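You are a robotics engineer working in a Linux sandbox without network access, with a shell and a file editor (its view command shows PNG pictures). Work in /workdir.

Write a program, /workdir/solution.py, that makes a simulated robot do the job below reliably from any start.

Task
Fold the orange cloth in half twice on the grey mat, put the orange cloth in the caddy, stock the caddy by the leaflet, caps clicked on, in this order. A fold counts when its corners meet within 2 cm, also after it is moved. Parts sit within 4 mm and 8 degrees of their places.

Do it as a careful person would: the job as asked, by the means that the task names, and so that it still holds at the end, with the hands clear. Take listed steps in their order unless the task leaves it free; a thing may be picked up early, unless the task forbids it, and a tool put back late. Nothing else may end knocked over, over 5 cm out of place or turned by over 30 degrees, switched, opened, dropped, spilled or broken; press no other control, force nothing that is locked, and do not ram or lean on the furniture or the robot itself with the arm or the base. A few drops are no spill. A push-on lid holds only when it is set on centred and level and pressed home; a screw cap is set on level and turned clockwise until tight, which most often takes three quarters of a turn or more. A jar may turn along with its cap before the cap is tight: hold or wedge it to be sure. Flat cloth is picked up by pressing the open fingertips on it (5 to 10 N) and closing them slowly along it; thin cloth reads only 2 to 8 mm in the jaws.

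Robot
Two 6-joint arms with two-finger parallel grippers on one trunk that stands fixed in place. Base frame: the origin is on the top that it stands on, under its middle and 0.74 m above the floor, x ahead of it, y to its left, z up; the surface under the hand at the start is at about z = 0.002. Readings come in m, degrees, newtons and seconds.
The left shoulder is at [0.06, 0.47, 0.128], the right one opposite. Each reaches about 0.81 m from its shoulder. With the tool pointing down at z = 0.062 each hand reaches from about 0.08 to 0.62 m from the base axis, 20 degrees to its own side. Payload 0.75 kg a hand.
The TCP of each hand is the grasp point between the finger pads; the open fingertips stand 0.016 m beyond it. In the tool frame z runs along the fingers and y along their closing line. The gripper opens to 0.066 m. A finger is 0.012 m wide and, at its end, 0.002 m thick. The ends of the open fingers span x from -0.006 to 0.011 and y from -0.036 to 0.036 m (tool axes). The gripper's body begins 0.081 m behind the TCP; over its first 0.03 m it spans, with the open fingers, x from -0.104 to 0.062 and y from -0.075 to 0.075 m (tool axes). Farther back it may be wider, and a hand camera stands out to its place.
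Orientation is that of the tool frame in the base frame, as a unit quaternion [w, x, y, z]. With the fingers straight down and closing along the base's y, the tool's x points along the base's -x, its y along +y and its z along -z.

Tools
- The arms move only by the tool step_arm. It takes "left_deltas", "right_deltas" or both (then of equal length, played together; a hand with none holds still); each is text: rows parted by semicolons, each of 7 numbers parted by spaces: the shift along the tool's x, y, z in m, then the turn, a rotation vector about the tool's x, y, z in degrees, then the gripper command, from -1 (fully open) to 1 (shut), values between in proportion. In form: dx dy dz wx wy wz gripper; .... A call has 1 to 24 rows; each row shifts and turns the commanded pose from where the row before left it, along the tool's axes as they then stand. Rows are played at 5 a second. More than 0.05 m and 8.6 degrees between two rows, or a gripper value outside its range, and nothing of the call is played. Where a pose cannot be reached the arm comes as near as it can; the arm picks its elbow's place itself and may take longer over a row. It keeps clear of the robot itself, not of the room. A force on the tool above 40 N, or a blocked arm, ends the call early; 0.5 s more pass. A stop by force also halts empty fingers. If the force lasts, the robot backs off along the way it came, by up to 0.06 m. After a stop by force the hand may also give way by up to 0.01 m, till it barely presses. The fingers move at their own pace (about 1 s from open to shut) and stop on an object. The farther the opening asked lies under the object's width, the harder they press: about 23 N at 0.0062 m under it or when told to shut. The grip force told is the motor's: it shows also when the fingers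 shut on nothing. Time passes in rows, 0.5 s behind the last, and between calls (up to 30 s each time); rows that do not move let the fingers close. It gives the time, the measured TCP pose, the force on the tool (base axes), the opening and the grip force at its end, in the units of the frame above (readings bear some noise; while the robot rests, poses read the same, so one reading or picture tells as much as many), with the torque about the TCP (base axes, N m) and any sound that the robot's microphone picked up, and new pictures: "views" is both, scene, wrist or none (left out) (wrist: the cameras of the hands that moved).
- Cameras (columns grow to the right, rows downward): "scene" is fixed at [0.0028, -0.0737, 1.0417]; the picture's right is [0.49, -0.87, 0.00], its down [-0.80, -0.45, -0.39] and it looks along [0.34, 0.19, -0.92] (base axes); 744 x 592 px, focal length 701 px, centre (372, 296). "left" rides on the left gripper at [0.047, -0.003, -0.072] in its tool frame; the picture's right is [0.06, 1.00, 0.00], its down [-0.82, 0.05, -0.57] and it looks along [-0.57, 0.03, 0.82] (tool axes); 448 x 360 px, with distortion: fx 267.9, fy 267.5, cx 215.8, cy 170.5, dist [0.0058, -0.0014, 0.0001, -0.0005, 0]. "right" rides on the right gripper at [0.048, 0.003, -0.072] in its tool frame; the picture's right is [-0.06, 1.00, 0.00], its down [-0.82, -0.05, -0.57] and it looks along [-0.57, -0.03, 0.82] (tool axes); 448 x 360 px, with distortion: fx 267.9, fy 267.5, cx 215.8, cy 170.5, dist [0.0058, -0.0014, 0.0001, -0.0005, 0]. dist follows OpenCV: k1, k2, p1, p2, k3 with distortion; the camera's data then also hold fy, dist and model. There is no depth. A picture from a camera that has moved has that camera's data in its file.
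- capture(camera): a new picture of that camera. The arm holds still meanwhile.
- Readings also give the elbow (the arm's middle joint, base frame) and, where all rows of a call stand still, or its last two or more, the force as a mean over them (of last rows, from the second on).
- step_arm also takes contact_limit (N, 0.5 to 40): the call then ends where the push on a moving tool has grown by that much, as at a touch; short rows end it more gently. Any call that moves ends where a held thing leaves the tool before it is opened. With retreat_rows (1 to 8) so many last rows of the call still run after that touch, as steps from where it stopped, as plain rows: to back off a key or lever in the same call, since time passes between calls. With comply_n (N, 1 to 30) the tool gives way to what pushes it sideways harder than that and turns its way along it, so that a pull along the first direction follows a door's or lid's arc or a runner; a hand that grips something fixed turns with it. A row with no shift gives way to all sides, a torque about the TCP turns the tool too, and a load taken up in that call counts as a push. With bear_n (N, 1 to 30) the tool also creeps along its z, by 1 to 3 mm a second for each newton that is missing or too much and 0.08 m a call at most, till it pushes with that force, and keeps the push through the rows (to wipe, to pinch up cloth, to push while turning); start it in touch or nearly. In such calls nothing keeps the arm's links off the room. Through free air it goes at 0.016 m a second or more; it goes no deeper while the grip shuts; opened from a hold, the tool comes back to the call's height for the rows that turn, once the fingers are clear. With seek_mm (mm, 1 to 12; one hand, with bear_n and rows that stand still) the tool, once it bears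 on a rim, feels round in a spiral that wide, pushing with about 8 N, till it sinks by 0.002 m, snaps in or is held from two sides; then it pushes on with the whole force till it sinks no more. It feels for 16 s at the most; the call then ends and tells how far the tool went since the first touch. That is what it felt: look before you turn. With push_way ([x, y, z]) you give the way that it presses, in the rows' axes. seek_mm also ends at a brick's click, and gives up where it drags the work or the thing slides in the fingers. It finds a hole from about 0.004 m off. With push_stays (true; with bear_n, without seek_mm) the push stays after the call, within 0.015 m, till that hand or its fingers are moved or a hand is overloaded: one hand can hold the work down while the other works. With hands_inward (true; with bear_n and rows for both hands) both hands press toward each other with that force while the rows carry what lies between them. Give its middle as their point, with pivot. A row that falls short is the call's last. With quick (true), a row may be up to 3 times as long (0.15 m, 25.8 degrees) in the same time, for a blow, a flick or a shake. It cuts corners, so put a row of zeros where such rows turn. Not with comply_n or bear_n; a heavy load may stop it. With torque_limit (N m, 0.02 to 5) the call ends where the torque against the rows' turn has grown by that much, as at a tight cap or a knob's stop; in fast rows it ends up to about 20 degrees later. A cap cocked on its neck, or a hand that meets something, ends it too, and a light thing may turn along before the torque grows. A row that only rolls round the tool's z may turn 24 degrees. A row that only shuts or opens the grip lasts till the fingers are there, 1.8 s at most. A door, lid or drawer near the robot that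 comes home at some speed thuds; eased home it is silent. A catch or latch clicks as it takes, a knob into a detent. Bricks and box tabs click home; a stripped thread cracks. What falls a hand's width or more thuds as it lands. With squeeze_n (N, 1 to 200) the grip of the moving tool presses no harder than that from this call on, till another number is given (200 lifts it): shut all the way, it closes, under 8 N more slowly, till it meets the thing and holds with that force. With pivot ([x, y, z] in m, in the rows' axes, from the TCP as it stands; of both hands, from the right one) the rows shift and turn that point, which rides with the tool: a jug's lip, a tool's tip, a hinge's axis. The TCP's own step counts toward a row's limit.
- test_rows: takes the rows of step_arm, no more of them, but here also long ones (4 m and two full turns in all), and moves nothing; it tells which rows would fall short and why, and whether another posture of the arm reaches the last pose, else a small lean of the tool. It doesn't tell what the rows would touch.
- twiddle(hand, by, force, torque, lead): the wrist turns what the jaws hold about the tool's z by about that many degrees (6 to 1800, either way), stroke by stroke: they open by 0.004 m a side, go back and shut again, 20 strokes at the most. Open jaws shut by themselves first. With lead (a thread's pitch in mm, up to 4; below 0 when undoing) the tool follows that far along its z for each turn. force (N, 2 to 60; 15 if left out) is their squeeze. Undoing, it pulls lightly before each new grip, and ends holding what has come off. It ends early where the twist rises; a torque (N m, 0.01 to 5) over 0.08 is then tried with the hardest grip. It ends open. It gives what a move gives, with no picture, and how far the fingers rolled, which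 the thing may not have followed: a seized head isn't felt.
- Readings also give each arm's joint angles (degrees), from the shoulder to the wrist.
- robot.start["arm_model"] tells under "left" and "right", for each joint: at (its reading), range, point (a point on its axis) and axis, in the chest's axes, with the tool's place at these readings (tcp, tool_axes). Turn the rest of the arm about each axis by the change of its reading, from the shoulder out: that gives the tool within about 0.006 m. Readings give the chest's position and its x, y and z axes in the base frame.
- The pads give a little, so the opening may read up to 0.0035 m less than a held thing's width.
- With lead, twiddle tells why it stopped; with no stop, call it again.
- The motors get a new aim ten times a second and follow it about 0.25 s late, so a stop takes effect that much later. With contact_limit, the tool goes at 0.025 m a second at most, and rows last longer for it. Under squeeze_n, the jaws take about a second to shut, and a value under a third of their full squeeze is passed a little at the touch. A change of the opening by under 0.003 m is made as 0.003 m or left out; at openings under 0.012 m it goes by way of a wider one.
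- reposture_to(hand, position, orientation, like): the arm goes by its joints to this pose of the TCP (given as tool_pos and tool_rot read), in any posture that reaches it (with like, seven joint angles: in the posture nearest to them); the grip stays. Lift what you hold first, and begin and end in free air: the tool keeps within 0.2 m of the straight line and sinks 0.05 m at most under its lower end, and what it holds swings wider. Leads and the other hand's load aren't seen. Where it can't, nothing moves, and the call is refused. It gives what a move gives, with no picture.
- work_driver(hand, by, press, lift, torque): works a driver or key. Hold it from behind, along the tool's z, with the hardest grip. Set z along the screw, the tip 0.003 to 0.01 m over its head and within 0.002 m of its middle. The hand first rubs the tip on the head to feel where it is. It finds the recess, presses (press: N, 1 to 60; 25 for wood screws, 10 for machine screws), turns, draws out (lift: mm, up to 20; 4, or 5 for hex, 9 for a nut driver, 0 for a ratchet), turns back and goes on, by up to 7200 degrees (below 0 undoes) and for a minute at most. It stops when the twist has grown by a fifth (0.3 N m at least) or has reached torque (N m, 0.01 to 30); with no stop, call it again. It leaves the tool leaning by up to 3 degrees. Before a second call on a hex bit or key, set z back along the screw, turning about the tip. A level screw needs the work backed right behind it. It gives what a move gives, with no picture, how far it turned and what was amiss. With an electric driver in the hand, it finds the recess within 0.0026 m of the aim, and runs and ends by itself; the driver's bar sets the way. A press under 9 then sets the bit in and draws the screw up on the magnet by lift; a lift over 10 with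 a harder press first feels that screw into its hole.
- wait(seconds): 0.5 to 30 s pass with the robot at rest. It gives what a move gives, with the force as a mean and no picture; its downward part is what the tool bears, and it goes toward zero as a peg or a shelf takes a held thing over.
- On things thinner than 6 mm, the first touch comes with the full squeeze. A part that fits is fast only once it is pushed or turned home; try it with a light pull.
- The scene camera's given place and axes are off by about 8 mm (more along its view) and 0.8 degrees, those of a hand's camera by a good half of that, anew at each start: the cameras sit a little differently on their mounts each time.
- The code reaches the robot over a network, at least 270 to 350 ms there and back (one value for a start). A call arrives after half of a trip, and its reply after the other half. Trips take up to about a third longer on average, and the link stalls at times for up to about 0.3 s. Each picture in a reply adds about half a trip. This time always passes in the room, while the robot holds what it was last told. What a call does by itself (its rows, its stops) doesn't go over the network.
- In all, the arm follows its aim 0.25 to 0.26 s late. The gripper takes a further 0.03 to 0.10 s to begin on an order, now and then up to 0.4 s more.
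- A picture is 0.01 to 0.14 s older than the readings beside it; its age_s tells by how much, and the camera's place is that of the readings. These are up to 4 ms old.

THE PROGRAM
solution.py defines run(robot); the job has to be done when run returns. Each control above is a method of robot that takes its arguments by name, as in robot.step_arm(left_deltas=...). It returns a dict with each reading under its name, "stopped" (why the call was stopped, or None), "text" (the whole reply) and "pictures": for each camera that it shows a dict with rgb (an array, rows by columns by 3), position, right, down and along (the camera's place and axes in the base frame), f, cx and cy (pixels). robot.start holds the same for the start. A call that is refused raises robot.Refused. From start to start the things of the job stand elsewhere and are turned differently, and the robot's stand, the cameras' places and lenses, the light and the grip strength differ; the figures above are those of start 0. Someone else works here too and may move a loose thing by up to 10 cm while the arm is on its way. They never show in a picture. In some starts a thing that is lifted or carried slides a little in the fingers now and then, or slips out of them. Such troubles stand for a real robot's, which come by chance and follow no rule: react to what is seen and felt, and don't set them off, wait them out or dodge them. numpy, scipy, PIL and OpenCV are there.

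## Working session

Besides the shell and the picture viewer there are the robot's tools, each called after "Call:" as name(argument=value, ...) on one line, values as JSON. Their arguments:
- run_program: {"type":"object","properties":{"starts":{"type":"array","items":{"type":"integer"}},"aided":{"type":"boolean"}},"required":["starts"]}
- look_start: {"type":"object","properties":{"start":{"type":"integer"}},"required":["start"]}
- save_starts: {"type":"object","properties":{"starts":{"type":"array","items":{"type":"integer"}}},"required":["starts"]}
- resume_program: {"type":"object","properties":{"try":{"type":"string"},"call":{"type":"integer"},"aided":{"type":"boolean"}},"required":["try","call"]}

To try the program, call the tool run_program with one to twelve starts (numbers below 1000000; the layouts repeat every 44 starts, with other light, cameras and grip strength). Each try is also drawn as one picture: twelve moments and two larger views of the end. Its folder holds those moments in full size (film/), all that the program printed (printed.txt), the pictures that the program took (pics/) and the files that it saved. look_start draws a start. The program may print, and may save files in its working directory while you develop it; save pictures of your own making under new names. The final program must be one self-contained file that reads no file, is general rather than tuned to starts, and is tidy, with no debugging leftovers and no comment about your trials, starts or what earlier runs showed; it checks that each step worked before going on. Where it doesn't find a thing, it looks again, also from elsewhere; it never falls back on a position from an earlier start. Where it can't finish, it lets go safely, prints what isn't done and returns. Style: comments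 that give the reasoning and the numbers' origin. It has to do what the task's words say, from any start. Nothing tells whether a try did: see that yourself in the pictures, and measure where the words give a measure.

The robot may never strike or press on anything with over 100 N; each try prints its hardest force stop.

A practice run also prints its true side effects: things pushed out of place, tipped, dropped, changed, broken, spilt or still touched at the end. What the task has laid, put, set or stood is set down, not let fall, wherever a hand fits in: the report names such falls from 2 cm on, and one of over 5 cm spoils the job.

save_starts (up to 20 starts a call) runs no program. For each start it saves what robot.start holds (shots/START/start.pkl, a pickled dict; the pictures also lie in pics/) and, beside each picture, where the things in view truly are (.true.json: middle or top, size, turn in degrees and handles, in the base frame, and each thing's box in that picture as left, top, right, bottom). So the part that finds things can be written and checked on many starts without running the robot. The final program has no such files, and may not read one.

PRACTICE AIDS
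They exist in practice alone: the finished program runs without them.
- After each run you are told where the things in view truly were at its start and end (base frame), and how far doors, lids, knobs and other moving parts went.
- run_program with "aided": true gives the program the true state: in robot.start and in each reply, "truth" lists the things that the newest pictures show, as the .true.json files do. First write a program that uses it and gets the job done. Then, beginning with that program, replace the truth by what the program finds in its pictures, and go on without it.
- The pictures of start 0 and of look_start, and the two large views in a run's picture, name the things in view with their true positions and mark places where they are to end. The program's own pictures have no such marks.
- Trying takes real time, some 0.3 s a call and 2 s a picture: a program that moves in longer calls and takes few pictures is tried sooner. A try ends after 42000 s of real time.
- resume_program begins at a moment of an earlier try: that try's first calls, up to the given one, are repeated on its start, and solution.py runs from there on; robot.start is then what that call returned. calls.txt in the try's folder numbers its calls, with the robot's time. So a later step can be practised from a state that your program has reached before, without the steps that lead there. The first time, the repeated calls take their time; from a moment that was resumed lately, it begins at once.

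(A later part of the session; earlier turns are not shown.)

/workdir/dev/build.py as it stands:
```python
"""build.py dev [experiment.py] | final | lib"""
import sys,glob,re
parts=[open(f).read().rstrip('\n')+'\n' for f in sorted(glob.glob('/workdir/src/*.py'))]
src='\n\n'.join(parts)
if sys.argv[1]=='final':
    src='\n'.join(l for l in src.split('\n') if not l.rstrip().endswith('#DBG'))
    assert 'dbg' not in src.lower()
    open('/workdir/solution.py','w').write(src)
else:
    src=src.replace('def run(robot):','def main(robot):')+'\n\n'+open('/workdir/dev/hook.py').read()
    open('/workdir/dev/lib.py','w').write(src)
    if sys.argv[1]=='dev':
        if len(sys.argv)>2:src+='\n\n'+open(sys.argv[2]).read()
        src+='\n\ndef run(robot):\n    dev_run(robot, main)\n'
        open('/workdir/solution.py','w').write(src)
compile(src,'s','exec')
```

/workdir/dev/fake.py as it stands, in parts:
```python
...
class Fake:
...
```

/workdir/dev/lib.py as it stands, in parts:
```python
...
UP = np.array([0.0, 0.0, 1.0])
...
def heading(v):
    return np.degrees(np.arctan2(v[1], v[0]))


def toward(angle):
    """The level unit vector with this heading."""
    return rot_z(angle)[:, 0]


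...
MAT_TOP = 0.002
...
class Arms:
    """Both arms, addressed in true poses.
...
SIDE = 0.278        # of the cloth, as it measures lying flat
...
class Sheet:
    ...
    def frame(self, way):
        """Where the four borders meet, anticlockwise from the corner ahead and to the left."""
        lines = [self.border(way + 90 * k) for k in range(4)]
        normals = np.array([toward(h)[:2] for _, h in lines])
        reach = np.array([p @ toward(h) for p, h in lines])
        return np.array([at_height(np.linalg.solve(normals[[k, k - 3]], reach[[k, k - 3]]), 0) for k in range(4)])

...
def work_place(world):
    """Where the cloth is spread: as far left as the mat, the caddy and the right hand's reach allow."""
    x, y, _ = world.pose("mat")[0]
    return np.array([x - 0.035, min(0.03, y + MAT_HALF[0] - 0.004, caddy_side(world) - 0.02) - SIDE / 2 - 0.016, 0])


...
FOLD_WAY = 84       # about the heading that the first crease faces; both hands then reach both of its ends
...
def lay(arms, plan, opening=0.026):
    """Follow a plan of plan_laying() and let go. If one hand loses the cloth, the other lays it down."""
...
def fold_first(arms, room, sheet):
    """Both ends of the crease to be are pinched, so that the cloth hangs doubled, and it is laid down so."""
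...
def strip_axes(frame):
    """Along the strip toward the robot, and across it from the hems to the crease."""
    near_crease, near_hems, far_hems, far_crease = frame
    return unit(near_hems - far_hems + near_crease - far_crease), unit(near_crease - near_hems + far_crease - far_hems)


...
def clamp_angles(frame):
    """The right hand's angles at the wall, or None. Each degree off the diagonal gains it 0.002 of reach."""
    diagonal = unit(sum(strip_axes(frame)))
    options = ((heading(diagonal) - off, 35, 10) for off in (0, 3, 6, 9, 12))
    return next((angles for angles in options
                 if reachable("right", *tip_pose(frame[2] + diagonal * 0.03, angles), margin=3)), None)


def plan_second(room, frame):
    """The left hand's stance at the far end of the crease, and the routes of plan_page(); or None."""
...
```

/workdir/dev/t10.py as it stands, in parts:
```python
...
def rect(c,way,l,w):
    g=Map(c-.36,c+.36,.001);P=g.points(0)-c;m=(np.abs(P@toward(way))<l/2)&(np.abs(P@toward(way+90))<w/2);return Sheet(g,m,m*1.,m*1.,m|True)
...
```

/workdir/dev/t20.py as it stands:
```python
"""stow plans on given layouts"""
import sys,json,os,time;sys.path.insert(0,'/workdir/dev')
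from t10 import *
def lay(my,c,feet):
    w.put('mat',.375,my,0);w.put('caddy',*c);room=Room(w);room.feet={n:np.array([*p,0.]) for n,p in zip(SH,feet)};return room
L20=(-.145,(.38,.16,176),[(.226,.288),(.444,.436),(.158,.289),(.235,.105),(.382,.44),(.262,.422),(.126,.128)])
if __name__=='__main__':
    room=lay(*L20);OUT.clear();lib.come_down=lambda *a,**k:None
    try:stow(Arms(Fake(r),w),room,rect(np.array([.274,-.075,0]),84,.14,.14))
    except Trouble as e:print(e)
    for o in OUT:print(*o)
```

```bash
cd /workdir && cat > dev/t22.py <<'EOF'
"""how far off its plan may the strip lie for the second fold"""
import sys;sys.path.insert(0,'/workdir/dev')
from t21 import *
for my,c in ((-.145,(.415,.2,-90)),(-.045,(.415,.3,-90)),(-.195,(.415,.15,-90)),(-.145,(.38,.16,176))):
    room=lay(my,c,[]);arms=Arms(Fake(r),w);flat=rect(work_place(w)+[.015,0,0],-4,.279,.279)
    OUT.clear();fold_first(arms,room,flat);o=[o for o in OUT if o[0]=='## way'][-1];way=o[1];near,far=np.array(o[2])*1e-3;near=np.r_[near,0]
    print(my,c,way,near,far)
    for dw in(-4,0,4):
      for dx in (0,.008,.016):
        row=[]
        for dy in (-.02,-.01,0,.01,.02,.03):
            c0=near+[dx,dy,0];al,ac=toward(way+dw+90),toward(way+dw)
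            fr=rect(c0-al*SIDE/2-ac*.072,way+dw,.144,SIDE).frame(FOLD_WAY)+UP*MAT_TOP
            a=clamp_angles(fr);p=plan_second(room,fr)
            row.append(('%2d'%round(heading(sum(strip_axes(fr)))-a[0]) if a else ' x')+('+' if p else '-'))
        print(dw,dx,row)
EOF
python dev/t22.py 2>&1 | tail -45
```

```text
-0.145 (0.415, 0.2, -90) 84 [0.216 0.044 0.   ] [0.493 0.015]
-4 0 [' 0+', ' 0+', ' 0+', ' 0+', ' 0+', ' 0+']
-4 0.008 [' 0+', ' 0+', ' 0+', ' 0+', ' 0+', ' 0+']
-4 0.016 [' 0+', ' 0+', ' 0+', ' 0+', ' 0+', ' 0+']
0 0 [' 0+', ' 0+', ' 0+', ' 0+', ' 0+', ' 0+']
0 0.008 [' 0+', ' 0+', ' 0+', ' 0+', ' 0+', ' 3+']
0 0.016 [' 0+', ' 0+', ' 0+', ' 3+', ' 6+', ' 6+']
4 0 [' 0+', ' 3+', ' 6+', ' 9+', ' 9+', '12-']
4 0.008 [' 3+', ' 6+', ' 9+', '12+', ' x-', ' x-']
4 0.016 [' 6+', ' 9+', '12+', ' x-', ' x-', ' x-']
-0.045 (0.415, 0.3, -90) 84 [0.216 0.044 0.   ] [0.493 0.015]
-4 0 [' 0+', ' 0+', ' 0+', ' 0+', ' 0+', ' 0+']
-4 0.008 [' 0+', ' 0+', ' 0+', ' 0+', ' 0+', ' 0+']
-4 0.016 [' 0+', ' 0+', ' 0+', ' 0+', ' 0+', ' 0+']
0 0 [' 0+', ' 0+', ' 0+', ' 0+', ' 0+', ' 0+']
0 0.008 [' 0+', ' 0+', ' 0+', ' 0+', ' 0+', ' 3+']
0 0.016 [' 0+', ' 0+', ' 0+', ' 3+', ' 6+', ' 6+']
4 0 [' 0+', ' 3+', ' 6+', ' 9+', ' 9+', '12+']
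4 0.008 [' 3+', ' 6+', ' 9+', '12+', ' x-', ' x-']
4 0.016 [' 6+', ' 9+', '12+', ' x-', ' x-', ' x-']
-0.195 (0.415, 0.15, -90) 84 [0.216 0.009 0.   ] [ 0.493 -0.02 ]
-4 0 [' 0+', ' 0+', ' 0+', ' 0+', ' 0+', ' 0+']
-4 0.008 [' 0+', ' 0+', ' 0+', ' 0+', ' 0+', ' 0-']
-4 0.016 [' 0+', ' 0+', ' 0+', ' 0+', ' 0+', ' 0-']
0 0 [' 0+', ' 0+', ' 0+', ' 0+', ' 0+', ' 0-']
0 0.008 [' 0+', ' 0+', ' 0+', ' 0+', ' 0+', ' 0-']
0 0.016 [' 0+', ' 0+', ' 0+', ' 0+', ' 0+', ' 0-']
4 0 [' 0+', ' 0+', ' 0+', ' 0-', ' 3-', ' 3-']
4 0.008 [' 0+', ' 0+', ' 0+', ' 3-', ' 6-', ' 9-']
4 0.016 [' 0+', ' 0+', ' 3+', ' 6-', ' 9-', '12-']
-0.145 (0.38, 0.16, 176) 84 [0.216 0.001 0.   ] [ 0.493 -0.028]
-4 0 [' 0+', ' 0+', ' 0+', ' 0+', ' 0-', ' 0-']
-4 0.008 [' 0+', ' 0+', ' 0+', ' 0+', ' 0-', ' 0-']
-4 0.016 [' 0+', ' 0+', ' 0+', ' 0+', ' 0-', ' 0-']
0 0 [' 0+', ' 0+', ' 0+', ' 0+', ' 0-', ' 0-']
0 0.008 [' 0+', ' 0+', ' 0+', ' 0+', ' 0-', ' 0-']
0 0.016 [' 0+', ' 0+', ' 0+', ' 0+', ' 0-', ' 0-']
4 0 [' 0+', ' 0+', ' 0-', ' 0-', ' 0-', ' 3-']
4 0.008 [' 0+', ' 0+', ' 0+', ' 0+', ' 3-', ' 6-']
4 0.016 [' 0+', ' 0+', ' 3+', ' 3-', ' 6-', ' 9-']
```

```bash
cd /workdir && python dev/dups.py; cat dev/x56.py; (timeout 500 python dev/t21.py "range(0,24)" 2>&1 | cut -c1-230)
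```

```text
dups []
unused []
Trouble unused methods []
Edges unused methods []
View unused methods []
World unused methods []
Map unused methods []
Arms unused methods []
Room unused methods []
Part unused methods []
Sheet unused methods []
Mishap unused methods []
Load unused methods []
undefined []
hook clash []
lines 2674 long 1
def main(robot):
    arms = Arms(robot, World()); room=Room(arms.world)
    views = survey(arms); dbg_save("survey", arms)
    find_loose(arms, room, [view for view in views if view.side == HAND][:len(SURVEY)])
    if '23' in dbg_name(): stock(arms, room, 'blower', (1,None,0))
    withdraw(arms)
0 -0.045 [  0.415   0.3   -90.   ] 84 2 []
1 -0.145 [  0.427   0.131 186.281] 84 2 ['second(0.006, 0.006, 3)']
2 -0.045 [  0.415   0.3   -90.   ] 84 2 []
3 -0.045 [  0.384   0.28  181.15 ] 84 2 []
4 -0.095 [  0.415   0.25  -90.   ] 84 2 []
5 -0.095 [ 0.418  0.209 87.001] 84 2 ['put bottle 0.028', 'put blue cap 0.062', 'put blower -0.009']
6 -0.145 [  0.415   0.2   -90.   ] 84 2 []
7 -0.045 [ 0.424  0.278 -3.847] 84 2 []
8 -0.095 [  0.415   0.25  -90.   ] 84 2 []
9 -0.145 [ 0.387  0.165 93.885] 84 3 ['put bottle 0.027', 'put blue cap 0.061', 'put blower -0.010']
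10 -0.095 [  0.415   0.25  -90.   ] 84 2 ['pick blue cap 0.002 [0.092 0.033]']
11 -0.195 [  0.4     0.115 173.402] 84 3 ['second(0.006, 0.006, 3)']
12 -0.095 [  0.415   0.25  -90.   ] 84 2 []
13 -0.045 [ 0.421  0.281 86.66 ] 84 2 []
14 -0.195 [  0.415   0.15  -90.   ] 84 2 []
15 -0.045 [ 0.419  0.246 -6.372] 84 2 ['put pot 0.007', 'put lid 0.018']
16 -0.145 [  0.415   0.2   -90.   ] 84 2 []
17 -0.095 [ 0.38   0.212 88.153] 84 2 ['put bottle 0.028', 'put blue cap 0.062']
18 -0.045 [  0.415   0.3   -90.   ] 84 2 ['pick blue cap 0.002 [0.078 0.062]']
19 -0.145 [  0.426   0.141 173.841] 84 2 ['second(0.006, 0.006, 3)']
20 -0.045 [  0.415   0.3   -90.   ] 84 2 []
21 -0.145 [ 0.406  0.173 -5.753] 84 2 ['put tube 0.008', 'put black cap 0.018', 'put pot 0.007', 'put lid 0.015']
22 -0.095 [  0.415   0.25  -90.   ] 84 2 []
23 -0.195 [ 0.408  0.08  -5.408] None None ['tug1', 'there is no room to fold the cloth', 'put bottle 0.020', 'put blue cap 0.058', 'put blower 0.009', 'put tube 0.005', 'put black cap 0.016', 'put pot 0.007', 'put lid 0.012']
```

```bash
cd /workdir && python dev/build.py dev && tail -25 solution.py && python -c "import solution"
```

```text
    for p,way in zip(points,ways):
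        R=tool_rot(way,0);cam=at_height(p,.13)-toward(way)*.045;pose=cam-R@[.047,0,-.072],R;arms.jaws['right']=FULL_OPENING
        if reachable('right',*pose):
            travel(arms,{'right':pose},look=True);dbg_snap(arms,tag);LOG[-1][1]['_end']=(tag,p,way)

def dbg_second(st,page):
    f=lambda R:'%d/%d'%(np.degrees(np.arcsin(R[0,2])),np.degrees(np.arcsin(R[1,2])))
    dbg('theta',st and [int(wrap(a)) for a in st['left'][1]],page and ' '.join(f(R) for _,R in page['left'])+' R '+f(page['right'][-1][1]))

MORE=[0]
def dbg_more(arms,tag,side='right'):
    if MORE[0]:
        if tag in('wall','o40','up'):dbg_rel(arms,tag)
        dbg_snap(arms,'m'+tag,side)
        if tag in('low','o40','up'):dbg_snap(arms,'m'+tag+'r','right')
def dbg_trail(arms):
    if not MORE[0]:return
    arms.robot.capture(camera='scene');c=np.array(dbg_truth('orange cloth')['own_corners']);d=arms.tip('left')-c.mean(0);h=heading(d)
    c=c[REL['k']] if REL else c;f=(c[:2].mean(0)-c[2:].mean(0))@rot_z(h)
    dbg('pinch h%d m%d f%d,%d'%(h,1e3*norm(c[:,None]-c).max(),f[0]*1e3,f[1]*1e3))



def run(robot):
    dev_run(robot, main)
```

Call:
run_program(starts=[67,64,108,58], aided=true)

```text
start 67: the program ran to its end; ended at 837 s after 350 calls; force stops 0; side effects: none; picture: runs/157_start67/film.png
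truly, at the start (base frame, m): orange cloth middle [0.387, -0.221, 0.021], its own corners [[0.296, -0.166, 0.003], [0.341, -0.241, 0.003], [0.479, -0.316, 0.005], [0.442, -0.118, 0.004]], 33% lying open; grey mat top [0.375, -0.195, 0.002], turned -90.0 degrees; caddy top [0.446, 0.15, 0.004], turned -90.0 degrees; white spray bottle middle [0.235, 0.143, 0.048], turned 94.0 degrees; red air blower middle [0.121, 0.349, 0.059], turned -39.0 degrees; yellow swab tube middle [0.249, 0.086, 0.039], turned -57.0 degrees; green putty pot middle [0.14, -0.036, 0.022], turned -171.0 degrees; blue bottle cap middle [0.495, 0.307, 0.015], turned 98.0 degrees; black tube cap middle [0.242, 0.312, 0.009], turned -45.0 degrees; green pot lid middle [0.156, 0.124, 0.008], turned -100.0 degrees; blue data lead middle [0.427, -0.503, 0.002]; yellow data lead middle [0.33, -0.503, 0.002]; teal cleaning caddy middle [0.415, 0.15, 0.017], turned -90.0 degrees; blue data plug middle [0.403, -0.595, 0.004], turned 90.0 degrees; yellow data plug middle [0.354, -0.595, 0.004], turned 90.0 degrees; blue data plug middle [0.451, -0.595, 0.004], turned 90.0 degrees
truly, at the end (base frame, m): orange cloth middle [0.45, 0.164, 0.008], its own corners [[0.402, 0.081, 0.007], [0.402, 0.085, 0.014], [0.411, 0.086, 0.019], [0.404, 0.082, 0.005]], 26% lying open; grey mat top [0.375, -0.195, 0.002], turned -90.0 degrees; caddy top [0.445, 0.151, 0.004], turned -90.0 degrees; white spray bottle middle [0.321, 0.221, 0.052], turned 111.0 degrees; red air blower middle [0.319, 0.171, 0.063], turned -25.0 degrees; yellow swab tube middle [0.321, 0.122, 0.043], turned 98.0 degrees; green putty pot middle [0.319, 0.08, 0.026], turned 65.0 degrees; blue bottle cap middle [0.321, 0.221, 0.091],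 turned 116.0 degrees; black tube cap middle [0.321, 0.122, 0.081], turned -98.0 degrees; green pot lid middle [0.319, 0.08, 0.048], turned -101.0 degrees; red data lead middle [0.233, -0.503, 0.002]; yellow data lead middle [0.33, -0.503, 0.002]; yellow data plug middle [0.306, -0.595, 0.004], turned 90.0 degrees; blue data lead middle [0.427, -0.503, 0.002]; yellow data plug middle [0.354, -0.595, 0.004], turned 90.0 degrees; blue data plug middle [0.403, -0.595, 0.004], turned 90.0 degrees

start 64: the program ran to its end; ended at 991 s after 400 calls; force stops 0; side effects: none; picture: runs/157_start64/film.png
truly, at the start (base frame, m): orange cloth middle [0.406, -0.162, 0.02], its own corners [[0.323, -0.11, 0.014], [0.352, -0.193, 0.003], [0.465, -0.26, 0.003], [0.397, -0.066, 0.013]], 24% lying open; grey mat top [0.375, -0.145, 0.002], turned -90.0 degrees; caddy top [0.378, 0.129, 0.005], turned 176.0 degrees; white spray bottle middle [0.226, 0.288, 0.048], turned -45.0 degrees; red air blower middle [0.444, 0.436, 0.059], turned -68.0 degrees; yellow swab tube middle [0.158, 0.289, 0.039], turned -140.0 degrees; green putty pot middle [0.235, 0.105, 0.022], turned -75.0 degrees; blue bottle cap middle [0.382, 0.44, 0.015], turned -82.0 degrees; black tube cap middle [0.262, 0.422, 0.009], turned -176.0 degrees; green pot lid middle [0.126, 0.128, 0.008], turned 170.0 degrees; teal cleaning caddy middle [0.38, 0.16, 0.018], turned 176.0 degrees; leaflet middle [0.632, 0.334, 0.133], turned -88.0 degrees
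truly, at the end (base frame, m): orange cloth middle [0.383, 0.139, 0.009], its own corners [[0.335, 0.064, 0.023], [0.334, 0.079, 0.009], [0.327, 0.067, 0.013], [0.326, 0.063, 0.015]], 26% lying open; grey mat top [0.375, -0.145, 0.002], turned -90.0 degrees; caddy top [0.378, 0.129, 0.005], turned 176.0 degrees; white spray bottle middle [0.455, 0.251, 0.052], turned -46.0 degrees; red air blower middle [0.403, 0.254, 0.063], turned -85.0 degrees; yellow swab tube middle [0.358, 0.255, 0.043], turned -85.0 degrees; green putty pot middle [0.315, 0.258, 0.026], turned -69.0 degrees; blue bottle cap middle [0.455, 0.251, 0.091], turned 105.0 degrees; black tube cap middle [0.358, 0.255, 0.081], turned -170.0 degrees; green pot lid middle [0.315, 0.258, 0.048], turned -107.0 degrees; red data lead middle [0.233, -0.453, 0.002]; yellow data lead middle [0.33, -0.453, 0.002]; red data plug middle [0.257, -0.545, 0.004], turned 90.0 degrees; yellow data plug middle [0.306, -0.545, 0.004], turned 90.0 degrees; yellow data plug middle [0.354, -0.545, 0.004], turned 90.0 degrees; blue data lead middle [0.427, -0.453, 0.002]

start 108: the program ran to its end; ended at 758 s after 311 calls; force stops 0; side effects: none; picture: runs/157_start108/film.png
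truly, at the start (base frame, m): orange cloth middle [0.406, -0.162, 0.02], its own corners [[0.323, -0.11, 0.014], [0.352, -0.193, 0.003], [0.465, -0.26, 0.003], [0.397, -0.066, 0.013]], 24% lying open; grey mat top [0.375, -0.145, 0.002], turned -90.0 degrees; caddy top [0.378, 0.129, 0.005], turned 176.0 degrees; red air blower middle [0.444, 0.436, 0.059], turned -68.0 degrees; yellow swab tube middle [0.158, 0.289, 0.039], turned -140.0 degrees; green putty pot middle [0.235, 0.105, 0.022], turned -75.0 degrees; blue bottle cap middle [0.382, 0.44, 0.015], turned -82.0 degrees; black tube cap middle [0.262, 0.422, 0.009], turned -176.0 degrees; green pot lid middle [0.126, 0.128, 0.008], turned 170.0 degrees; leaflet middle [0.632, 0.334, 0.133], turned -88.0 degrees; teal cleaning caddy middle [0.38, 0.16, 0.018], turned 176.0 degrees
truly, at the end (base frame, m): orange cloth middle [0.382, 0.135, 0.009], its own corners [[0.328, 0.055, 0.01], [0.319, 0.073, 0.018], [0.329, 0.067, 0.017], [0.327, 0.056, 0.008]], 27% lying open; grey mat top [0.375, -0.145, 0.002], turned -90.0 degrees; caddy top [0.377, 0.129, 0.005], turned 177.0 degrees; white spray bottle middle [0.454, 0.252, 0.052], turned -46.0 degrees; red air blower middle [0.401, 0.255, 0.063], turned -85.0 degrees; yellow swab tube middle [0.353, 0.257, 0.043], turned -84.0 degrees; green putty pot middle [0.313, 0.257, 0.026], turned -71.0 degrees; blue bottle cap middle [0.454, 0.252, 0.091], turned 105.0 degrees; black tube cap middle [0.353, 0.257, 0.081], turned -169.0 degrees; green pot lid middle [0.313, 0.257, 0.048], turned -111.0 degrees; red data lead middle [0.233, -0.453, 0.002]; yellow data lead middle [0.33, -0.453, 0.002]; red data plug middle [0.257, -0.545, 0.004], turned 90.0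 degrees; yellow data plug middle [0.306, -0.545, 0.004], turned 90.0 degrees; red data plug middle [0.209, -0.545, 0.004], turned 90.0 degrees; yellow data plug middle [0.354, -0.545, 0.004], turned 90.0 degrees

start 58: the program ran to its end; ended at 766 s after 323 calls; force stops 0; side effects: none; picture: runs/157_start58/film.png
truly, at the start (base frame, m): orange cloth middle [0.43, -0.206, 0.019], its own corners [[0.321, -0.177, 0.003], [0.379, -0.245, 0.003], [0.508, -0.305, 0.003], [0.496, -0.087, 0.004]], 39% lying open; grey mat top [0.375, -0.145, 0.002], turned -90.0 degrees; caddy top [0.391, 0.095, 0.006], turned 175.0 degrees; white spray bottle middle [0.225, 0.374, 0.048], turned 158.0 degrees; red air blower middle [0.207, 0.256, 0.059], turned -168.0 degrees; yellow swab tube middle [0.145, 0.233, 0.039], turned -52.0 degrees; green putty pot middle [0.122, 0.07, 0.022], turned -161.0 degrees; blue bottle cap middle [0.506, 0.376, 0.015], turned -136.0 degrees; black tube cap middle [0.437, 0.395, 0.009], turned -132.0 degrees; green pot lid middle [0.277, 0.302, 0.008], turned -104.0 degrees; teal cleaning caddy middle [0.394, 0.126, 0.018], turned 175.0 degrees; leaflet middle [0.644, 0.285, 0.133], turned -90.0 degrees
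truly, at the end (base frame, m): orange cloth middle [0.397, 0.107, 0.011], its own corners [[0.343, 0.033, 0.013], [0.352, 0.045, 0.014], [0.341, 0.035, 0.018], [0.344, 0.032, 0.007]], 25% lying open; grey mat top [0.375, -0.145, 0.002], turned -90.0 degrees; caddy top [0.391, 0.095, 0.006], turned 175.0 degrees; white spray bottle middle [0.471, 0.215, 0.052], turned 138.0 degrees; red air blower middle [0.42, 0.22, 0.063], turned -167.0 degrees; yellow swab tube middle [0.373, 0.223, 0.043], turned 10.0 degrees; green putty pot middle [0.33, 0.225, 0.026], turned -150.0 degrees; blue bottle cap middle [0.471, 0.216, 0.091], turned -5.0 degrees; black tube cap middle [0.373, 0.223, 0.081], turned -128.0 degrees; green pot lid middle [0.33, 0.226, 0.048], turned -38.0 degrees; red data lead middle [0.233, -0.453, 0.002]; yellow data lead middle [0.33, -0.453, 0.002]; red data plug middle [0.257, -0.545, 0.004], turned 90.0 degrees; yellow data plug middle [0.306, -0.545, 0.004], turned 90.0 degrees; yellow data plug middle [0.354, -0.545, 0.004], turned 90.0 degrees; blue data lead middle [0.427, -0.453, 0.002]
```

```bash
cd /workdir && cat dev/c.sh; bash dev/c.sh 157 2>&1 | cut -c1-260 | tail -90
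```

```text
# c.sh run : one line per start
for d in /workdir/runs/$1*; do echo -n "${d##*_start}: "; grep -h '^sheet\|^## \(pair\|toss\|MISS\|GONE\|STOP\|GAP\|BEND\)\|Trouble:\|Error' $d/dbg.txt | sed 's/^## //; s/^sheet \(.\)[a-z]* \([0-9.]*\) .*\] \(MIS \([0-9]*\)\)\? unseen.*/\1\2(\4)/; s/()//; s/\([a-z]\)0\./\1./; s/pair /P/' | cut -c1-60 | tr '\n' ' '; echo; done
108: l.248 P206f 3-2 l.880 l.969 l.980 l1.023 s.535(10) p.281(17) t.275(21) 
58: l.398 P169f 3-2 l.933 l1.001 l1.017 l1.007 s.521(10) p.262(17) t.258(16) 
64: l.245 P215b 1-2 l.595 P168f x-0 l.849 P126b 2-3 l.900 l.985 l1.000 s.526(20) GAP 6 p.270(27) t.266(20) 
67: l.349 P197f 3-2 l.916 l1.025 s.542(5) p.273(14) t.261(16) BEND left 89.4 
```

```bash
cd /workdir && for s in 108 64; do echo == $s; grep -v '^move\|^step\|^at \|^see\|^gap\|^grip' runs/157_start$s/dbg.txt | awk '/^sheet s/{f=1} f{print} /^sheet t/{exit}' | cut -c1-220 | head -70; done; grep -h '## RESULT' runs/157_start*/dbg.txt | cut -c1-120
```

```text
== 108
sheet strip 0.535 [143, 283, 148, 280] [4, 4, 8, 0] MIS 10 unseen 0 fur 0
saved strip 101 320.1
rel start [[6, 138, 3], [-1, 139, 3], [1, -139, 3], [11, -137, 4]]
theta [-4, 30, 0] 12/-34 5/-34 -2/-33 -6/-33 -6/-17 -5/-9 R 39/-3
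plan [{'l': [474, -25, -5, 30, 0]}]
103  328 r n24 [ 0.4709 -0.1724  0.1777] e [-1.4 -0.7 -0.  -0.   0.  -0.5] F [-9.4, -4.3, -3.0] op 0.0598 0.0  
104  329 r n2 [ 0.4783 -0.1744  0.1751] e [-1.2 -1.3 -0.5 -0.1  0.3 -0.5] F [-10.3, -3.0, -2.8] op 0.0598 0.0  
105  334 l n19 [ 0.4736 -0.024   0.0585] e [-0.7  0.8 -1.   0.2 -0.1 -0.1] F [-4.7, 8.0, -0.3] op 0.0256 0.0  
still 223 253
106  336 l n5 [ 0.4759 -0.0265  0.0242] e [ 1.7 -1.6  2.7 -0.5 -0.   0.2] F [1.4, -2.7, 2.1] op 0.0256 0.1  
107  337 l n2 [ 0.4722 -0.0253  0.0154] e [-2.1 -0.5 -2.1  0.3 -0.1 -0.2] F [7.8, -11.5, -0.6] op 0.0256 0.0  
108  339 l n2 [ 0.4743 -0.0238  0.0163] e [ 0.1  0.9 -1.2  0.2  0.2 -0.2] F [0.9, -0.4, -3.2] op 0.0256 0.1  
109  340 l n2 [ 0.4753 -0.0253  0.0196] e [ 1.1 -0.5  2.1 -0.3  0.1  0.1] F [-0.5, 0.7, -2.8] op 0.0256 0.0  
110  341 l n2 [ 0.4725 -0.0251  0.0131] e [-1.8 -0.3 -0.4 -0.1 -0.3  0.3] F [1.3, -2.6, 1.7] op 0.0256 0.1  
111  343 l n5 [ 0.4727 -0.0257  0.0054] e [ 0.1 -0.5 -7.8 -0.4 -0.1  0. ] F [-4.0, 4.5, 6.8] op 0.0258 0.7 {'squeeze_n': 200, 'bear_n': 3, 'push_way': [0.5047, 0.0021, 0.8633]} 
112  345 l n4 [ 0.4748 -0.038   0.0051] e [ 3.3  1.6 -0.3  0.1  0.1  0. ] F [-7.3, 12.3, 4.1] op 0.0126 0.0 {'squeeze_n': 200, 'bear_n': 3, 'push_way': [0.5066, 0.0083, 0.8621]} 
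113  347 l n1 [ 0.4758 -0.0388  0.0052] e [ 1.  -0.8  0.1  0.1 -0.3 -0.1] F [-2.2, 3.6, 5.4] op 0.002 20.3 {'squeeze_n': 20, 'bear_n': 3, 'push_way': [0.5066, 0.0083, 0.8621]} 
114  348 l n2 [ 0.4624 -0.0386  0.0095] e [-5.6 -1.5 -8.4  0.6  0.5 -0.1] F [8.4, -13.7, -1.5] op 0.0018 20.4  
115  351 l n12 [ 0.4084 -0.0859  0.0746] e [ 1.8  2.8 -0.8  0.1 -0.1 -0.2] F [6.9, -10.3, 0.7] op 0.0018 20.3  
116  353 r n5 [ 0.4714 -0.1696  0.0741] e [-2.5  1.3  1.3  0.  -0.6  0. ] F [-5.3, -2.5, 0.5] op 0.0598 0.0  
117  355 r n6 [ 0.4617 -0.1529  0.0351] e [ 3.4 -0.4  2.2  0.2  0.1 -0.1] F [0.7, 1.0, 2.0] op 0.0598 0.0  
118  356 r n2 [ 0.4585 -0.152   0.0277] e [0.3 0.5 0.8 0.1 0.1 0.3] F [9.4, 4.2, -1.2] op 0.0598 0.1  
119  358 r n2 [ 0.4566 -0.153   0.0177] e [-1.7 -0.4 -1.2 -0.2  0.1  0.2] F [-0.3, -0.5, 1.2] op 0.0598 0.0  
rel down [[2, 124, 36], [-1, 134, 23], [1, -138, 3], [10, -136, 5]]
122  362 r n9 [ 0.4508 -0.1575  0.0158] e [-0.5 -0.1 -1.9 -0.  -0.2 -0.4] F [9.8, 5.5, -2.4] op 0.0128 0.1 {'squeeze_n': 200} 
123  365 r n1 [ 0.451  -0.1586  0.016 ] e [ 0.2 -1.1  0.2 -0.1  0.1  0. ] F [7.9, 3.7, 0.6] op 0.0024 20.0 {'squeeze_n': 20} 
pinch 0.0018 0.0024
rel shut [[10, 121, 39], [11, 121, 31], [1, -138, 3], [10, -135, 5]]
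125  371 l n24 [ 0.2918 -0.0208  0.0491] e [-1.8 -1.1  0.9 -0.2  0.1  0. ] F [-4.4, 6.2, 0.0] op 0.0018 20.3  
125  371 r n24 [ 0.2664 -0.1362  0.0491] e [ 0.5 -0.6  0.4  0.1  0.1  0.3] F [-0.5, -2.9, 0.2] op 0.0022 20.3  
126  373 l n4 [ 0.2787 -0.0201  0.0301] e [-2.3 -1.5 -0.9 -0.2  0.  -0. ] F [-4.1, 6.8, -0.3] op 0.0018 20.3  
126  373 r n4 [ 0.2442 -0.1341  0.031 ] e [ 1.4 -0.4  1.   0.2 -0.1  0.1] F [-0.4, -3.8, 1.1] op 0.0022 20.4  
127  374 l n4 [ 0.2773 -0.0179  0.0204] e [ 1.2  0.1  0.4 -0.  -0.  -0.1] F [-4.4, 7.9, -0.4] op 0.0018 20.1  
127  374 r n4 [ 0.2377 -0.1325  0.0157] e [-0.1  0.8 -0.3 -0.2 -0.1 -0. ] F [-0.9, 0.4, 1.5] op 0.0022 20.2  
rel low [[-6, -122, 35], [1, -118, 31], [1, -138, 3], [9, -134, 4]]
pinch [0.0018, 0.0022] 0.0157
130  377 l n1 [ 0.2768 -0.0176  0.0206] e [-0.5  0.3  0.2  0.2  0.1  0.1] F [-1.5, 1.2, -0.5] op 0.0258 0.1  
130  377 r n1 [ 0.2373 -0.1328  0.015 ] e [-0.3 -0.3 -0.7  0.2  0.1 -0.1] F [0.0, 0.4, 1.6] op 0.0124 0.1  
131  379 r n4 [ 0.2444 -0.1342  0.0231] e [-2.1 -0.6 -1.1 -0.2  0.1 -0.1] F [-0.6, 0.2, -3.1] op 0.0398 0.0  
132  383 l n14 [ 0.2767 -0.0164  0.1388] e [-0.2  1.3 -1.9 -0.  -0.1 -0.2] F [-0.1, 0.1, -3.6] op 0.0258 0.1  
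132  383 r n14 [ 0.225  -0.1336  0.0834] e [ 0.5 -1.   0.3 -0.3 -0.1  0.2] F [0.4, 0.7, -3.0] op 0.0398 0.0  
rel laid [[-4, -139, 14], [3, -131, 12], [1, -138, 3], [9, -134, 4]]
134  387 l n16 [0.2941 0.3604 0.2531] e [-3.7 -0.2 -0.9 -0.5  0.3  0.3] F [3.4, -1.8, 2.2] op 0.0258 0.0  
135  390 r n11 [ 0.2164 -0.1313  0.0456] e [-0.4  0.4  0.6  0.1 -0.   0.1] F [-2.7, -4.6, -0.8] op 0.016 0.1  
136  392 r n4 [ 0.2171 -0.1306  0.0213] e [ 0.4  1.2  1.3  0.1  0.1 -0. ] F [0.5, 0.3, 3.4] op 0.016 0.1  
137  393 r n2 [ 0.2175 -0.1319  0.0154] e [ 0.8 -0.1 -0.6 -0.   0.1  0.1] F [-0.4, 0.9, 2.1] op 0.016 0.1  
138  395 r n2 [ 0.217  -0.1315  0.0128] e [ 0.2  0.3  0.8 -0.   0.1  0. ] F [1.1, 0.4, 2.2] op 0.016 0.0  
139  397 r n7 [ 0.2172 -0.1307  0.0065] e [ 0.2  0.7 -6.4  0.1 -0.3 -0.1] F [-0.7, -2.0, 10.1] op 0.016 0.2 {'bear_n': 5, 'push_way': [-0.0011, -0.0008, 1.0]} 
140  399 r n5 [ 0.216  -0.1332  0.0534] e [-1.2 -2.3 -3.  -0.5  0.2 -0.1] F [0.6, 0.1, -3.1] op 0.016 0.0  
rel patted [[-4, -139, 14], [3, -131, 12], [1, -138, 3], [9, -134, 4]]
142  402 r n9 [ 0.1654 -0.1293  0.0284] e [ 0.8  1.5 -0.5  0.5 -0.1  0.1] F [0.4, 1.2, 2.0] op 0.066 0.0  
pinch edges -0.1 8.5
143  404 r n8 [ 0.2349 -0.1209  0.045 ] e [-0.8 -0.7  0.  -0.3  0.2 -0.1] F [-1.8, -5.3, 0.2] op 0.007 0.0  
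144  406 r n4 [ 0.2362 -0.118   0.0223] e [ 0.4  2.   2.3  0.1 -0.   0. ] F [1.1, 0.8, 2.4] op 0.0 0.1  
145  407 r n2 [ 0.2353 -0.1203  0.0169] e [-0.4 -0.3  0.9  0.1 -0.   0.1] F [0.5, 0.7, 2.3] op 0.0 0.1  
146  409 r n2 [ 0.2356 -0.12    0.0112] e [-0.2 -0.  -0.8  0.1  0.   0.1] F [0.2, 0.2, 1.9] op 0.0 0.0  
147  411 r n7 [ 0.2359 -0.1203  0.0067] e [ 0.3 -0.3 -4.5  0.  -0.1  0. ] F [-0.4, 0.3, 4.4] op 0.0 0.1 {'bear_n': 2, 'push_way': [0.0013, -0.0017, 1.0]} 
148  412 r n4 [ 0.2358 -0.1199  0.0063] e [ 4.4 -0.2 -0.4  0.4 -0.5 -0.4] F [3.8, 2.8, 6.0] op 0.0 0.1 {'bear_n': 2, 'push_way': [0.0031, -0.0011, 1.0]} 
149  414 r n5 [ 0.2304 -0.1214  0.0484] e [-5.3 -1.1 -7.9 -1.   0.4  0.3] F [0.9, 0.2, -4.2] op 0.0 0.1  
rel stroked [[-4, -140, 13], [5, -132, 12], [1, -138, 3], [9, -134, 4]]
151  418 r n9 [ 0.1659 -0.1288  0.0319] e [ 1.3  2.1  3.   0.3 -0.1  0.2] F [1.2, 5.8, -2.5] op 0.0658 0.1  
pinch edges -0.3 7.5
152  424 r n24 [ 0.3915 -0.2245  0.2266] e [-0.2 -2.6 -4.1  0.5  0.3 -0.1] F [-4.6, -5.2, -2.9] op 0.0658 0.0  
152  424 l n24 [0.2994 0.3588 0.2523] e [ 1.6 -2.  -1.7  0.2  0.1 -0.4] F [-3.0, 0.8, -4.1] op 0.066 0.0  
153  425 r n2 [ 0.392  -0.2251  0.2269] e [ 0.4 -3.1 -3.8  0.1  0.4 -0.2] F [-3.0, -3.1, -2.4] op 0.0658 0.1  
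153  425 l n2 [0.2996 0.3587 0.2526] e [ 1.8 -2.1 -1.4  0.2  0.1 -0.4] F [-2.8, 1.1, -1.4] op 0.066 0.0  
154  429 r n13 [ 0.3166 -0.2024  0.233 ] e [-1.4  1.1  2.2 -0.1  0.  -0. ] F [3.5, 3.7, 1.1] op 0.0658 0.1  
155  432 r n13 [ 0.2981 -0.1299  0.2299] e [ 0.9  0.4 -0.8  0.  -0.3  0.1] F [5.1, 5.6, 2.2] op 0.0658 0.0  
## packet
cloth [[209, -140, 4], [204, -126, 13], [212, -136, 12], [206, -131, 3]] 0.26 0.025 sides [10 17 13 12] diag [ 9 11]
== 64
sheet strip 0.526 [140, 282, 145, 284] [3, 4, 5, 2] MIS 20 unseen 0 fur 0
saved strip 147 450.3
rel start [[12, 136, 5], [5, 134, 3], [-5, -134, 9], [14, -138, 6]]
theta [-4, 30, 0] 12/-34 5/-34 -2/-33 -6/-33 -6/-17 -5/-9 R 39/-3
plan [{'l': [478, -26, -5, 30, 0]}]
149  458 r n24 [ 0.4717 -0.1716  0.1767] e [ 0.   0.8 -1.   0.1  0.3  0.1] F [-8.0, -3.0, -1.9] op 0.0601 0.1  
150  460 r n2 [ 0.4787 -0.1731  0.1748] e [-0.3  0.9 -0.8 -0.   0.1 -0.1] F [-10.5, -3.8, -2.3] op 0.0601 0.1  
151  464 l n19 [ 0.4825 -0.0253  0.0606] e [ 5.1  1.   1.2  0.6  0.2 -0.1] F [-6.9, 10.0, -0.6] op 0.0257 0.2  
still 187 193
152  466 l n5 [ 0.4773 -0.0266  0.0161] e [-0.2 -0.1 -5.4 -0.   0.2  0.2] F [-0.3, -0.9, 0.4] op 0.0257 0.0  
153  468 l n2 [ 0.4766 -0.0279  0.0158] e [-0.9 -1.4  2.3  0.  -0.1 -0. ] F [4.2, -6.9, -0.7] op 0.0257 0.0  
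154  470 l n5 [ 0.478 -0.03   0.014] e [ 1.2 -1.9 -1.9 -0.7 -0.6 -0.1] F [2.6, -5.1, 1.1] op 0.0257 0.0 {'squeeze_n': 200, 'bear_n': 3, 'push_way': [0.5014, -0.0004, 0.8652]} 
155  471 l n4 [ 0.4806 -0.0404  0.0052] e [ 3.6  3.5 -8.8 -0.  -0.5  0.1] F [-7.8, 12.2, 5.5] op 0.0132 0.0 {'squeeze_n': 200, 'bear_n': 3, 'push_way': [0.5111, 0.0112, 0.8595]} 
156  473 l n1 [ 0.4806 -0.042   0.0052] e [ 0.1 -1.6 -0.   0.   0.1 -0. ] F [-5.0, 10.7, 4.6] op 0.0022 17.6 {'squeeze_n': 20, 'bear_n': 3, 'push_way': [0.5111, 0.0112, 0.8595]} 
157  474 l n2 [ 0.4675 -0.0386  0.0122] e [-3.7  0.4 -5.8  0.4  0.7 -0.3] F [7.8, -12.0, -1.9] op 0.0022 17.5  
158  478 l n12 [ 0.4095 -0.0899  0.0716] e [-1.   0.4 -3.4  0.2 -0.3  0.2] F [8.0, -10.8, -0.9] op 0.0022 17.5  
159  479 r n5 [ 0.4744 -0.1683  0.0742] e [-1.4  1.8  1.4  0.2 -0.2  0. ] F [-2.2, -0.4, 0.8] op 0.0601 0.1  
160  481 r n6 [ 0.462  -0.1522  0.0336] e [ 1.8 -0.5  0.7  0.1  0.   0.3] F [1.1, 0.2, 2.8] op 0.0601 0.0  
161  483 r n2 [ 0.4588 -0.1529  0.0225] e [-1.3 -1.2 -4.4 -0.1  0.5 -0.3] F [8.0, 4.0, -0.6] op 0.0601 0.0  
162  484 r n2 [ 0.4601 -0.1522  0.0278] e [-0.3 -0.5  1.   0.1 -0.2 -0.1] F [1.6, 0.4, -3.9] op 0.0601 0.1  
163  485 r n2 [ 0.4599 -0.1515  0.0218] e [-0.4  0.2  2.9  0.1 -0.1  0.2] F [-5.8, -3.4, 0.4] op 0.0601 0.1  
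rel down [[13, 133, 17], [4, 134, 10], [-9, -131, 9], [10, -136, 6]]
166  494 r n9 [ 0.4561 -0.1546  0.0215] e [ 1.5  1.5 -0.2 -0.  -0.3  0. ] F [6.2, 2.1, -0.2] op 0.0132 0.0 {'squeeze_n': 200} 
167  496 r n1 [ 0.4554 -0.1548  0.0211] e [-0.7 -0.2 -0.4 -0.  -0.1  0.1] F [2.1, 1.5, -0.4] op 0.0024 20.4 {'squeeze_n': 20} 
pinch 0.0022 0.0024
rel shut [[22, 120, 21], [10, 125, 16], [-9, -131, 9], [10, -136, 6]]
169  502 l n24 [ 0.2887 -0.0261  0.0455] e [-4.7 -4.5 -2.7 -0.2  0.3 -0.3] F [-4.1, 4.0, 0.5] op 0.0022 17.7  
169  502 r n24 [ 0.2687 -0.1339  0.0499] e [ 0.1  0.4  1.2  0.5  0.1 -0.1] F [-0.8, -1.4, 0.2] op 0.0024 20.0  
170  504 l n4 [ 0.2733 -0.027   0.0287] e [-7.3 -6.6 -2.3 -0.1  0.2 -0.9] F [-4.3, 3.8, 0.2] op 0.0022 17.8  
170  504 r n4 [ 0.2469 -0.1321  0.0321] e [1.4 0.3 2.1 0.3 0.  0.3] F [-0.2, -1.1, 0.0] op 0.0024 20.3  
171  506 l n4 [ 0.2702 -0.0236  0.0213] e [-5.6 -3.5  1.2 -0.5 -0.  -0.4] F [-6.1, 2.1, 0.3] op 0.0022 17.8  
171  506 r n4 [ 0.2407 -0.1294  0.0168] e [0.2 2.6 0.8 0.3 0.  0.1] F [1.6, 3.1, 1.9] op 0.0024 20.3  
rel low [[15, -118, 23], [9, -109, 29], [-9, -132, 9], [8, -138, 11]]
pinch [0.0022, 0.0024] 0.0168
174  509 l n1 [ 0.2667 -0.0258  0.0216] e [-3.3 -2.2  0.3 -0.2  0.4 -0.4] F [-0.6, 0.0, -0.3] op 0.0262 0.1  
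174  509 r n1 [ 0.241  -0.1292  0.0169] e [ 0.3  0.2  0.1  0.1 -0.1 -0.1] F [0.3, -0.1, -0.2] op 0.0125 0.1  
## GAP 6
175  511 r n4 [ 0.2496 -0.1344  0.0231] e [-0.5 -4.2 -3.  -0.7  0.1 -0.6] F [0.4, 0.4, -4.5] op 0.0403 0.1  
176  514 l n14 [ 0.2813 -0.016   0.1367] e [14.3  9.6 -4.8  1.4 -0.4  1.4] F [-0.2, -0.5, -4.3] op 0.0262 0.1  
176  514 r n14 [ 0.2292 -0.1331  0.0826] e [-0.4 -0.4 -0.6 -0.3  0.1  0.2] F [0.9, 0.3, -3.1] op 0.0403 0.1  
rel laid [[18, -125, 7], [16, -116, 19], [-9, -131, 7], [8, -139, 9]]
178  519 l n16 [0.2983 0.359  0.2505] e [ 0.5 -1.5 -3.5 -0.8 -0.   0.2] F [4.1, -2.5, 2.2] op 0.0262 0.0  
179  522 r n10 [ 0.219  -0.1303  0.0443] e [-0.4  0.2 -0.7  0.  -0.1  0.1] F [-2.7, -4.1, -0.2] op 0.0163 0.0  
180  523 r n4 [ 0.2189 -0.1294  0.0207] e [-0.4  1.1  0.7  0.1 -0.  -0.5] F [0.1, 1.7, 2.5] op 0.0163 0.1  
181  525 r n2 [ 0.2196 -0.1302  0.0159] e [ 0.2  0.3 -0.   0.2 -0.1  0.2] F [0.5, 1.5, 2.5] op 0.0163 0.0  
182  526 r n2 [ 0.219  -0.131   0.0119] e [-0.3 -0.4 -0.1 -0.3  0.2 -0.1] F [0.1, -0.1, 2.5] op 0.0163 0.0  
183  528 r n7 [ 0.2195 -0.1298  0.0048] e [ 0.5  1.1 -7.1  0.3 -0.1 -0.1] F [-1.1, -1.9, 10.5] op 0.0163 0.0 {'bear_n': 5, 'push_way': [-0.0057, 0.0018, 1.0]} 
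184  530 r n5 [ 0.2193 -0.1316  0.0497] e [-0.1 -1.7 -5.1 -0.4  0.4  0. ] F [-0.3, 1.3, -4.2] op 0.0163 0.0  
rel patted [[18, -125, 6], [16, -117, 18], [-9, -130, 6], [8, -139, 8]]
186  533 r n9 [ 0.1679 -0.1286  0.0306] e [ 0.7  1.2  1.7  0.  -0.2  0.2] F [1.3, 5.9, -0.9] op 0.0658 0.3  
pinch edges 7.6 31.0
187  536 r n8 [ 0.26   -0.1223  0.0446] e [-0.6 -1.6 -0.4  0.   0.1 -0.1] F [-2.4, -4.3, -0.4] op 0.0062 0.0  
188  538 r n4 [ 0.2613 -0.1194  0.0215] e [0.8 1.3 1.5 0.2 0.1 0.2] F [0.3, 1.0, 2.7] op 0.0 10.1  
189  539 r n2 [ 0.2604 -0.1206  0.0152] e [-0.3  0.2 -0.8 -0.1 -0.2  0.1] F [1.6, 0.2, 2.3] op 0.0 9.7  
190  540 r n2 [ 0.2597 -0.1206  0.0131] e [-0.9  0.1  1.1  0.2  0.   0.2] F [0.6, 1.0, 2.0] op 0.0 9.4  
191  542 r n7 [ 0.2602 -0.1203  0.0062] e [ 0.5  0.3 -6.9  0.   0.   0. ] F [0.4, -0.7, 4.3] op 0.0 10.0 {'bear_n': 2, 'push_way': [0.002, -0.003, 1.0]} 
192  546 r n11 [ 0.2453 -0.1184  0.0058] e [ 9.  -0.4 -0.4  0.8 -0.7 -0.7] F [5.4, 4.6, 4.9] op 0.0 9.7 {'bear_n': 2, 'push_way': [0.0019, -0.0031, 1.0]} 
193  547 r n5 [ 0.2349 -0.1191  0.0462] e [-10.1  -0.4  -9.7  -1.1   1.    0.5] F [1.5, 0.8, -2.9] op 0.0 10.3  
rel stroked [[16, -140, 6], [17, -136, 15], [-9, -130, 5], [7, -141, 5]]
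195  550 r n9 [ 0.1695 -0.1278  0.03  ] e [ 2.3  1.9  1.1  0.3 -0.2 -0.1] F [1.3, 5.4, -0.8] op 0.0656 0.1  
pinch edges 2.6 9.5
196  553 r n8 [ 0.2382 -0.1203  0.0459] e [-1.  -1.4  0.8 -0.2  0.2  0. ] F [-1.7, -4.3, -0.3] op 0.0 23.1  
197  555 r n4 [ 0.2393 -0.118   0.022 ] e [ 0.1  0.8  2.   0.3 -0.1  0.2] F [0.3, 1.0, 2.5] op 0.0 26.3  
198  556 r n2 [ 0.2391 -0.1195  0.0161] e [-0.1 -0.7  0.1  0.3 -0.1  0. ] F [0.7, 1.2, 2.2] op 0.0 25.1  
199  558 r n2 [ 0.2388 -0.1204  0.0104] e [-0.3 -1.4 -1.7 -0.4  0.3 -0.1] F [-1.9, -5.2, 1.3] op 0.0 25.8  
200  560 r n7 [ 0.2401 -0.1179  0.0064] e [ 1.2  2.4 -4.   0.2 -0.3  0. ] F [-0.2, -1.7, 2.9] op 0.0 25.4 {'bear_n': 2, 'push_way': [-0.0078, 0.0014, 1.0]} 
201  562 r n5 [ 0.2396 -0.1182  0.0061] e [ 6.3 -1.1 -0.2  0.7 -0.5 -0.6] F [5.0, 4.4, 4.9] op 0.0 25.9 {'bear_n': 2, 'push_way': [-0.0015, 0.0016, 1.0]} 
202  564 r n5 [ 0.2337 -0.1187  0.0488] e [-5.7 -0.1 -7.4 -1.3  0.6  0.5] F [0.1, 0.5, -3.1] op 0.0 26.4  
rel stroked [[16, -141, 7], [16, -136, 16], [-9, -130, 5], [7, -142, 5]]
204  567 r n9 [ 0.1674 -0.1289  0.0296] e [ 0.2  0.7  0.7  0.4 -0.2  0. ] F [0.5, 6.6, -0.7] op 0.066 0.1  
## RESULT bottle [ 1.8 -2.   0. ] 1 caddy [0.379, 0.161] 176.0
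## RESULT blue cap [-0.2 -2.1  0. ] 1 caddy [0.379, 0.161] 176.0
## RESULT blower [ 1.2 -1.1  0. ] 1 caddy [0.379, 0.161] 177.0
## RESULT tube [ 1.3 -1.6  0. ] 1 caddy [0.379, 0.16] 177.0
## RESULT black cap [ 1.3 -1.6 -0. ] 1 caddy [0.379, 0.16] 177.0
## RESULT pot [1.2 0.6 0. ] 1 caddy [0.378, 0.16] 177.0
## RESULT lid [-0.8  0.5  0. ] 1 caddy [0.378, 0.16] 177.0
## RESULT bottle [-0.7 -1.5  0. ] 1 caddy [0.394, 0.126] 175.0
## RESULT blue cap [ 1.4 -2.4  0. ] 1 caddy [0.394, 0.126] 175.0
## RESULT blower [ 1.5 -1.9  0. ] 1 caddy [0.394, 0.126] 175.0
## RESULT tube [1.5 0.3 0. ] 1 caddy [0.394, 0.126] 175.0
## RESULT black cap [ 0.6 -0.8 -0. ] 1 caddy [0.394, 0.126] 175.0
## RESULT pot [1.5 2.  0. ] 1 caddy [0.394, 0.126] 175.0
## RESULT lid [ 1.7 -0.   0. ] 1 caddy [0.394, 0.126] 175.0
## RESULT bottle [ 0.6 -0.1  0. ] 1 caddy [0.38, 0.16] 176.0
## RESULT blue cap [ 0.8 -2.1  0. ] 1 caddy [0.38, 0.16] 176.0
## RESULT blower [ 1.9 -1.4  0. ] 1 caddy [0.38, 0.16] 176.0
## RESULT tube [ 2.  -1.1  0. ] 1 caddy [0.38, 0.16] 176.0
## RESULT black cap [-0.2  0.8 -0. ] 1 caddy [0.38, 0.16] 176.0
## RESULT pot [0.9 0.8 0. ] 1 caddy [0.38, 0.16] 176.0
## RESULT lid [0.9 0.8 0. ] 1 caddy [0.38, 0.16] 176.0
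## RESULT bottle [0.3 0.  0. ] 0 caddy [0.415, 0.15] -90.0
## RESULT blue cap [0.3 1.  0. ] 0 caddy [0.415, 0.15] -90.0
## RESULT blower [-0.8 -2.   0. ] 0 caddy [0.415, 0.15] -90.0
## RESULT tube [ 0.2 -1.   0. ] 0 caddy [0.414, 0.15] -90.0
## RESULT black cap [ 0.2  1.  -0. ] 0 caddy [0.414, 0.15] -90.0
## RESULT pot [-0.8 -1.   0. ] 0 caddy [0.414, 0.151] -90.0
## RESULT lid [ 0.3 -1.   0. ] 0 caddy [0.414, 0.151] -90.0
```

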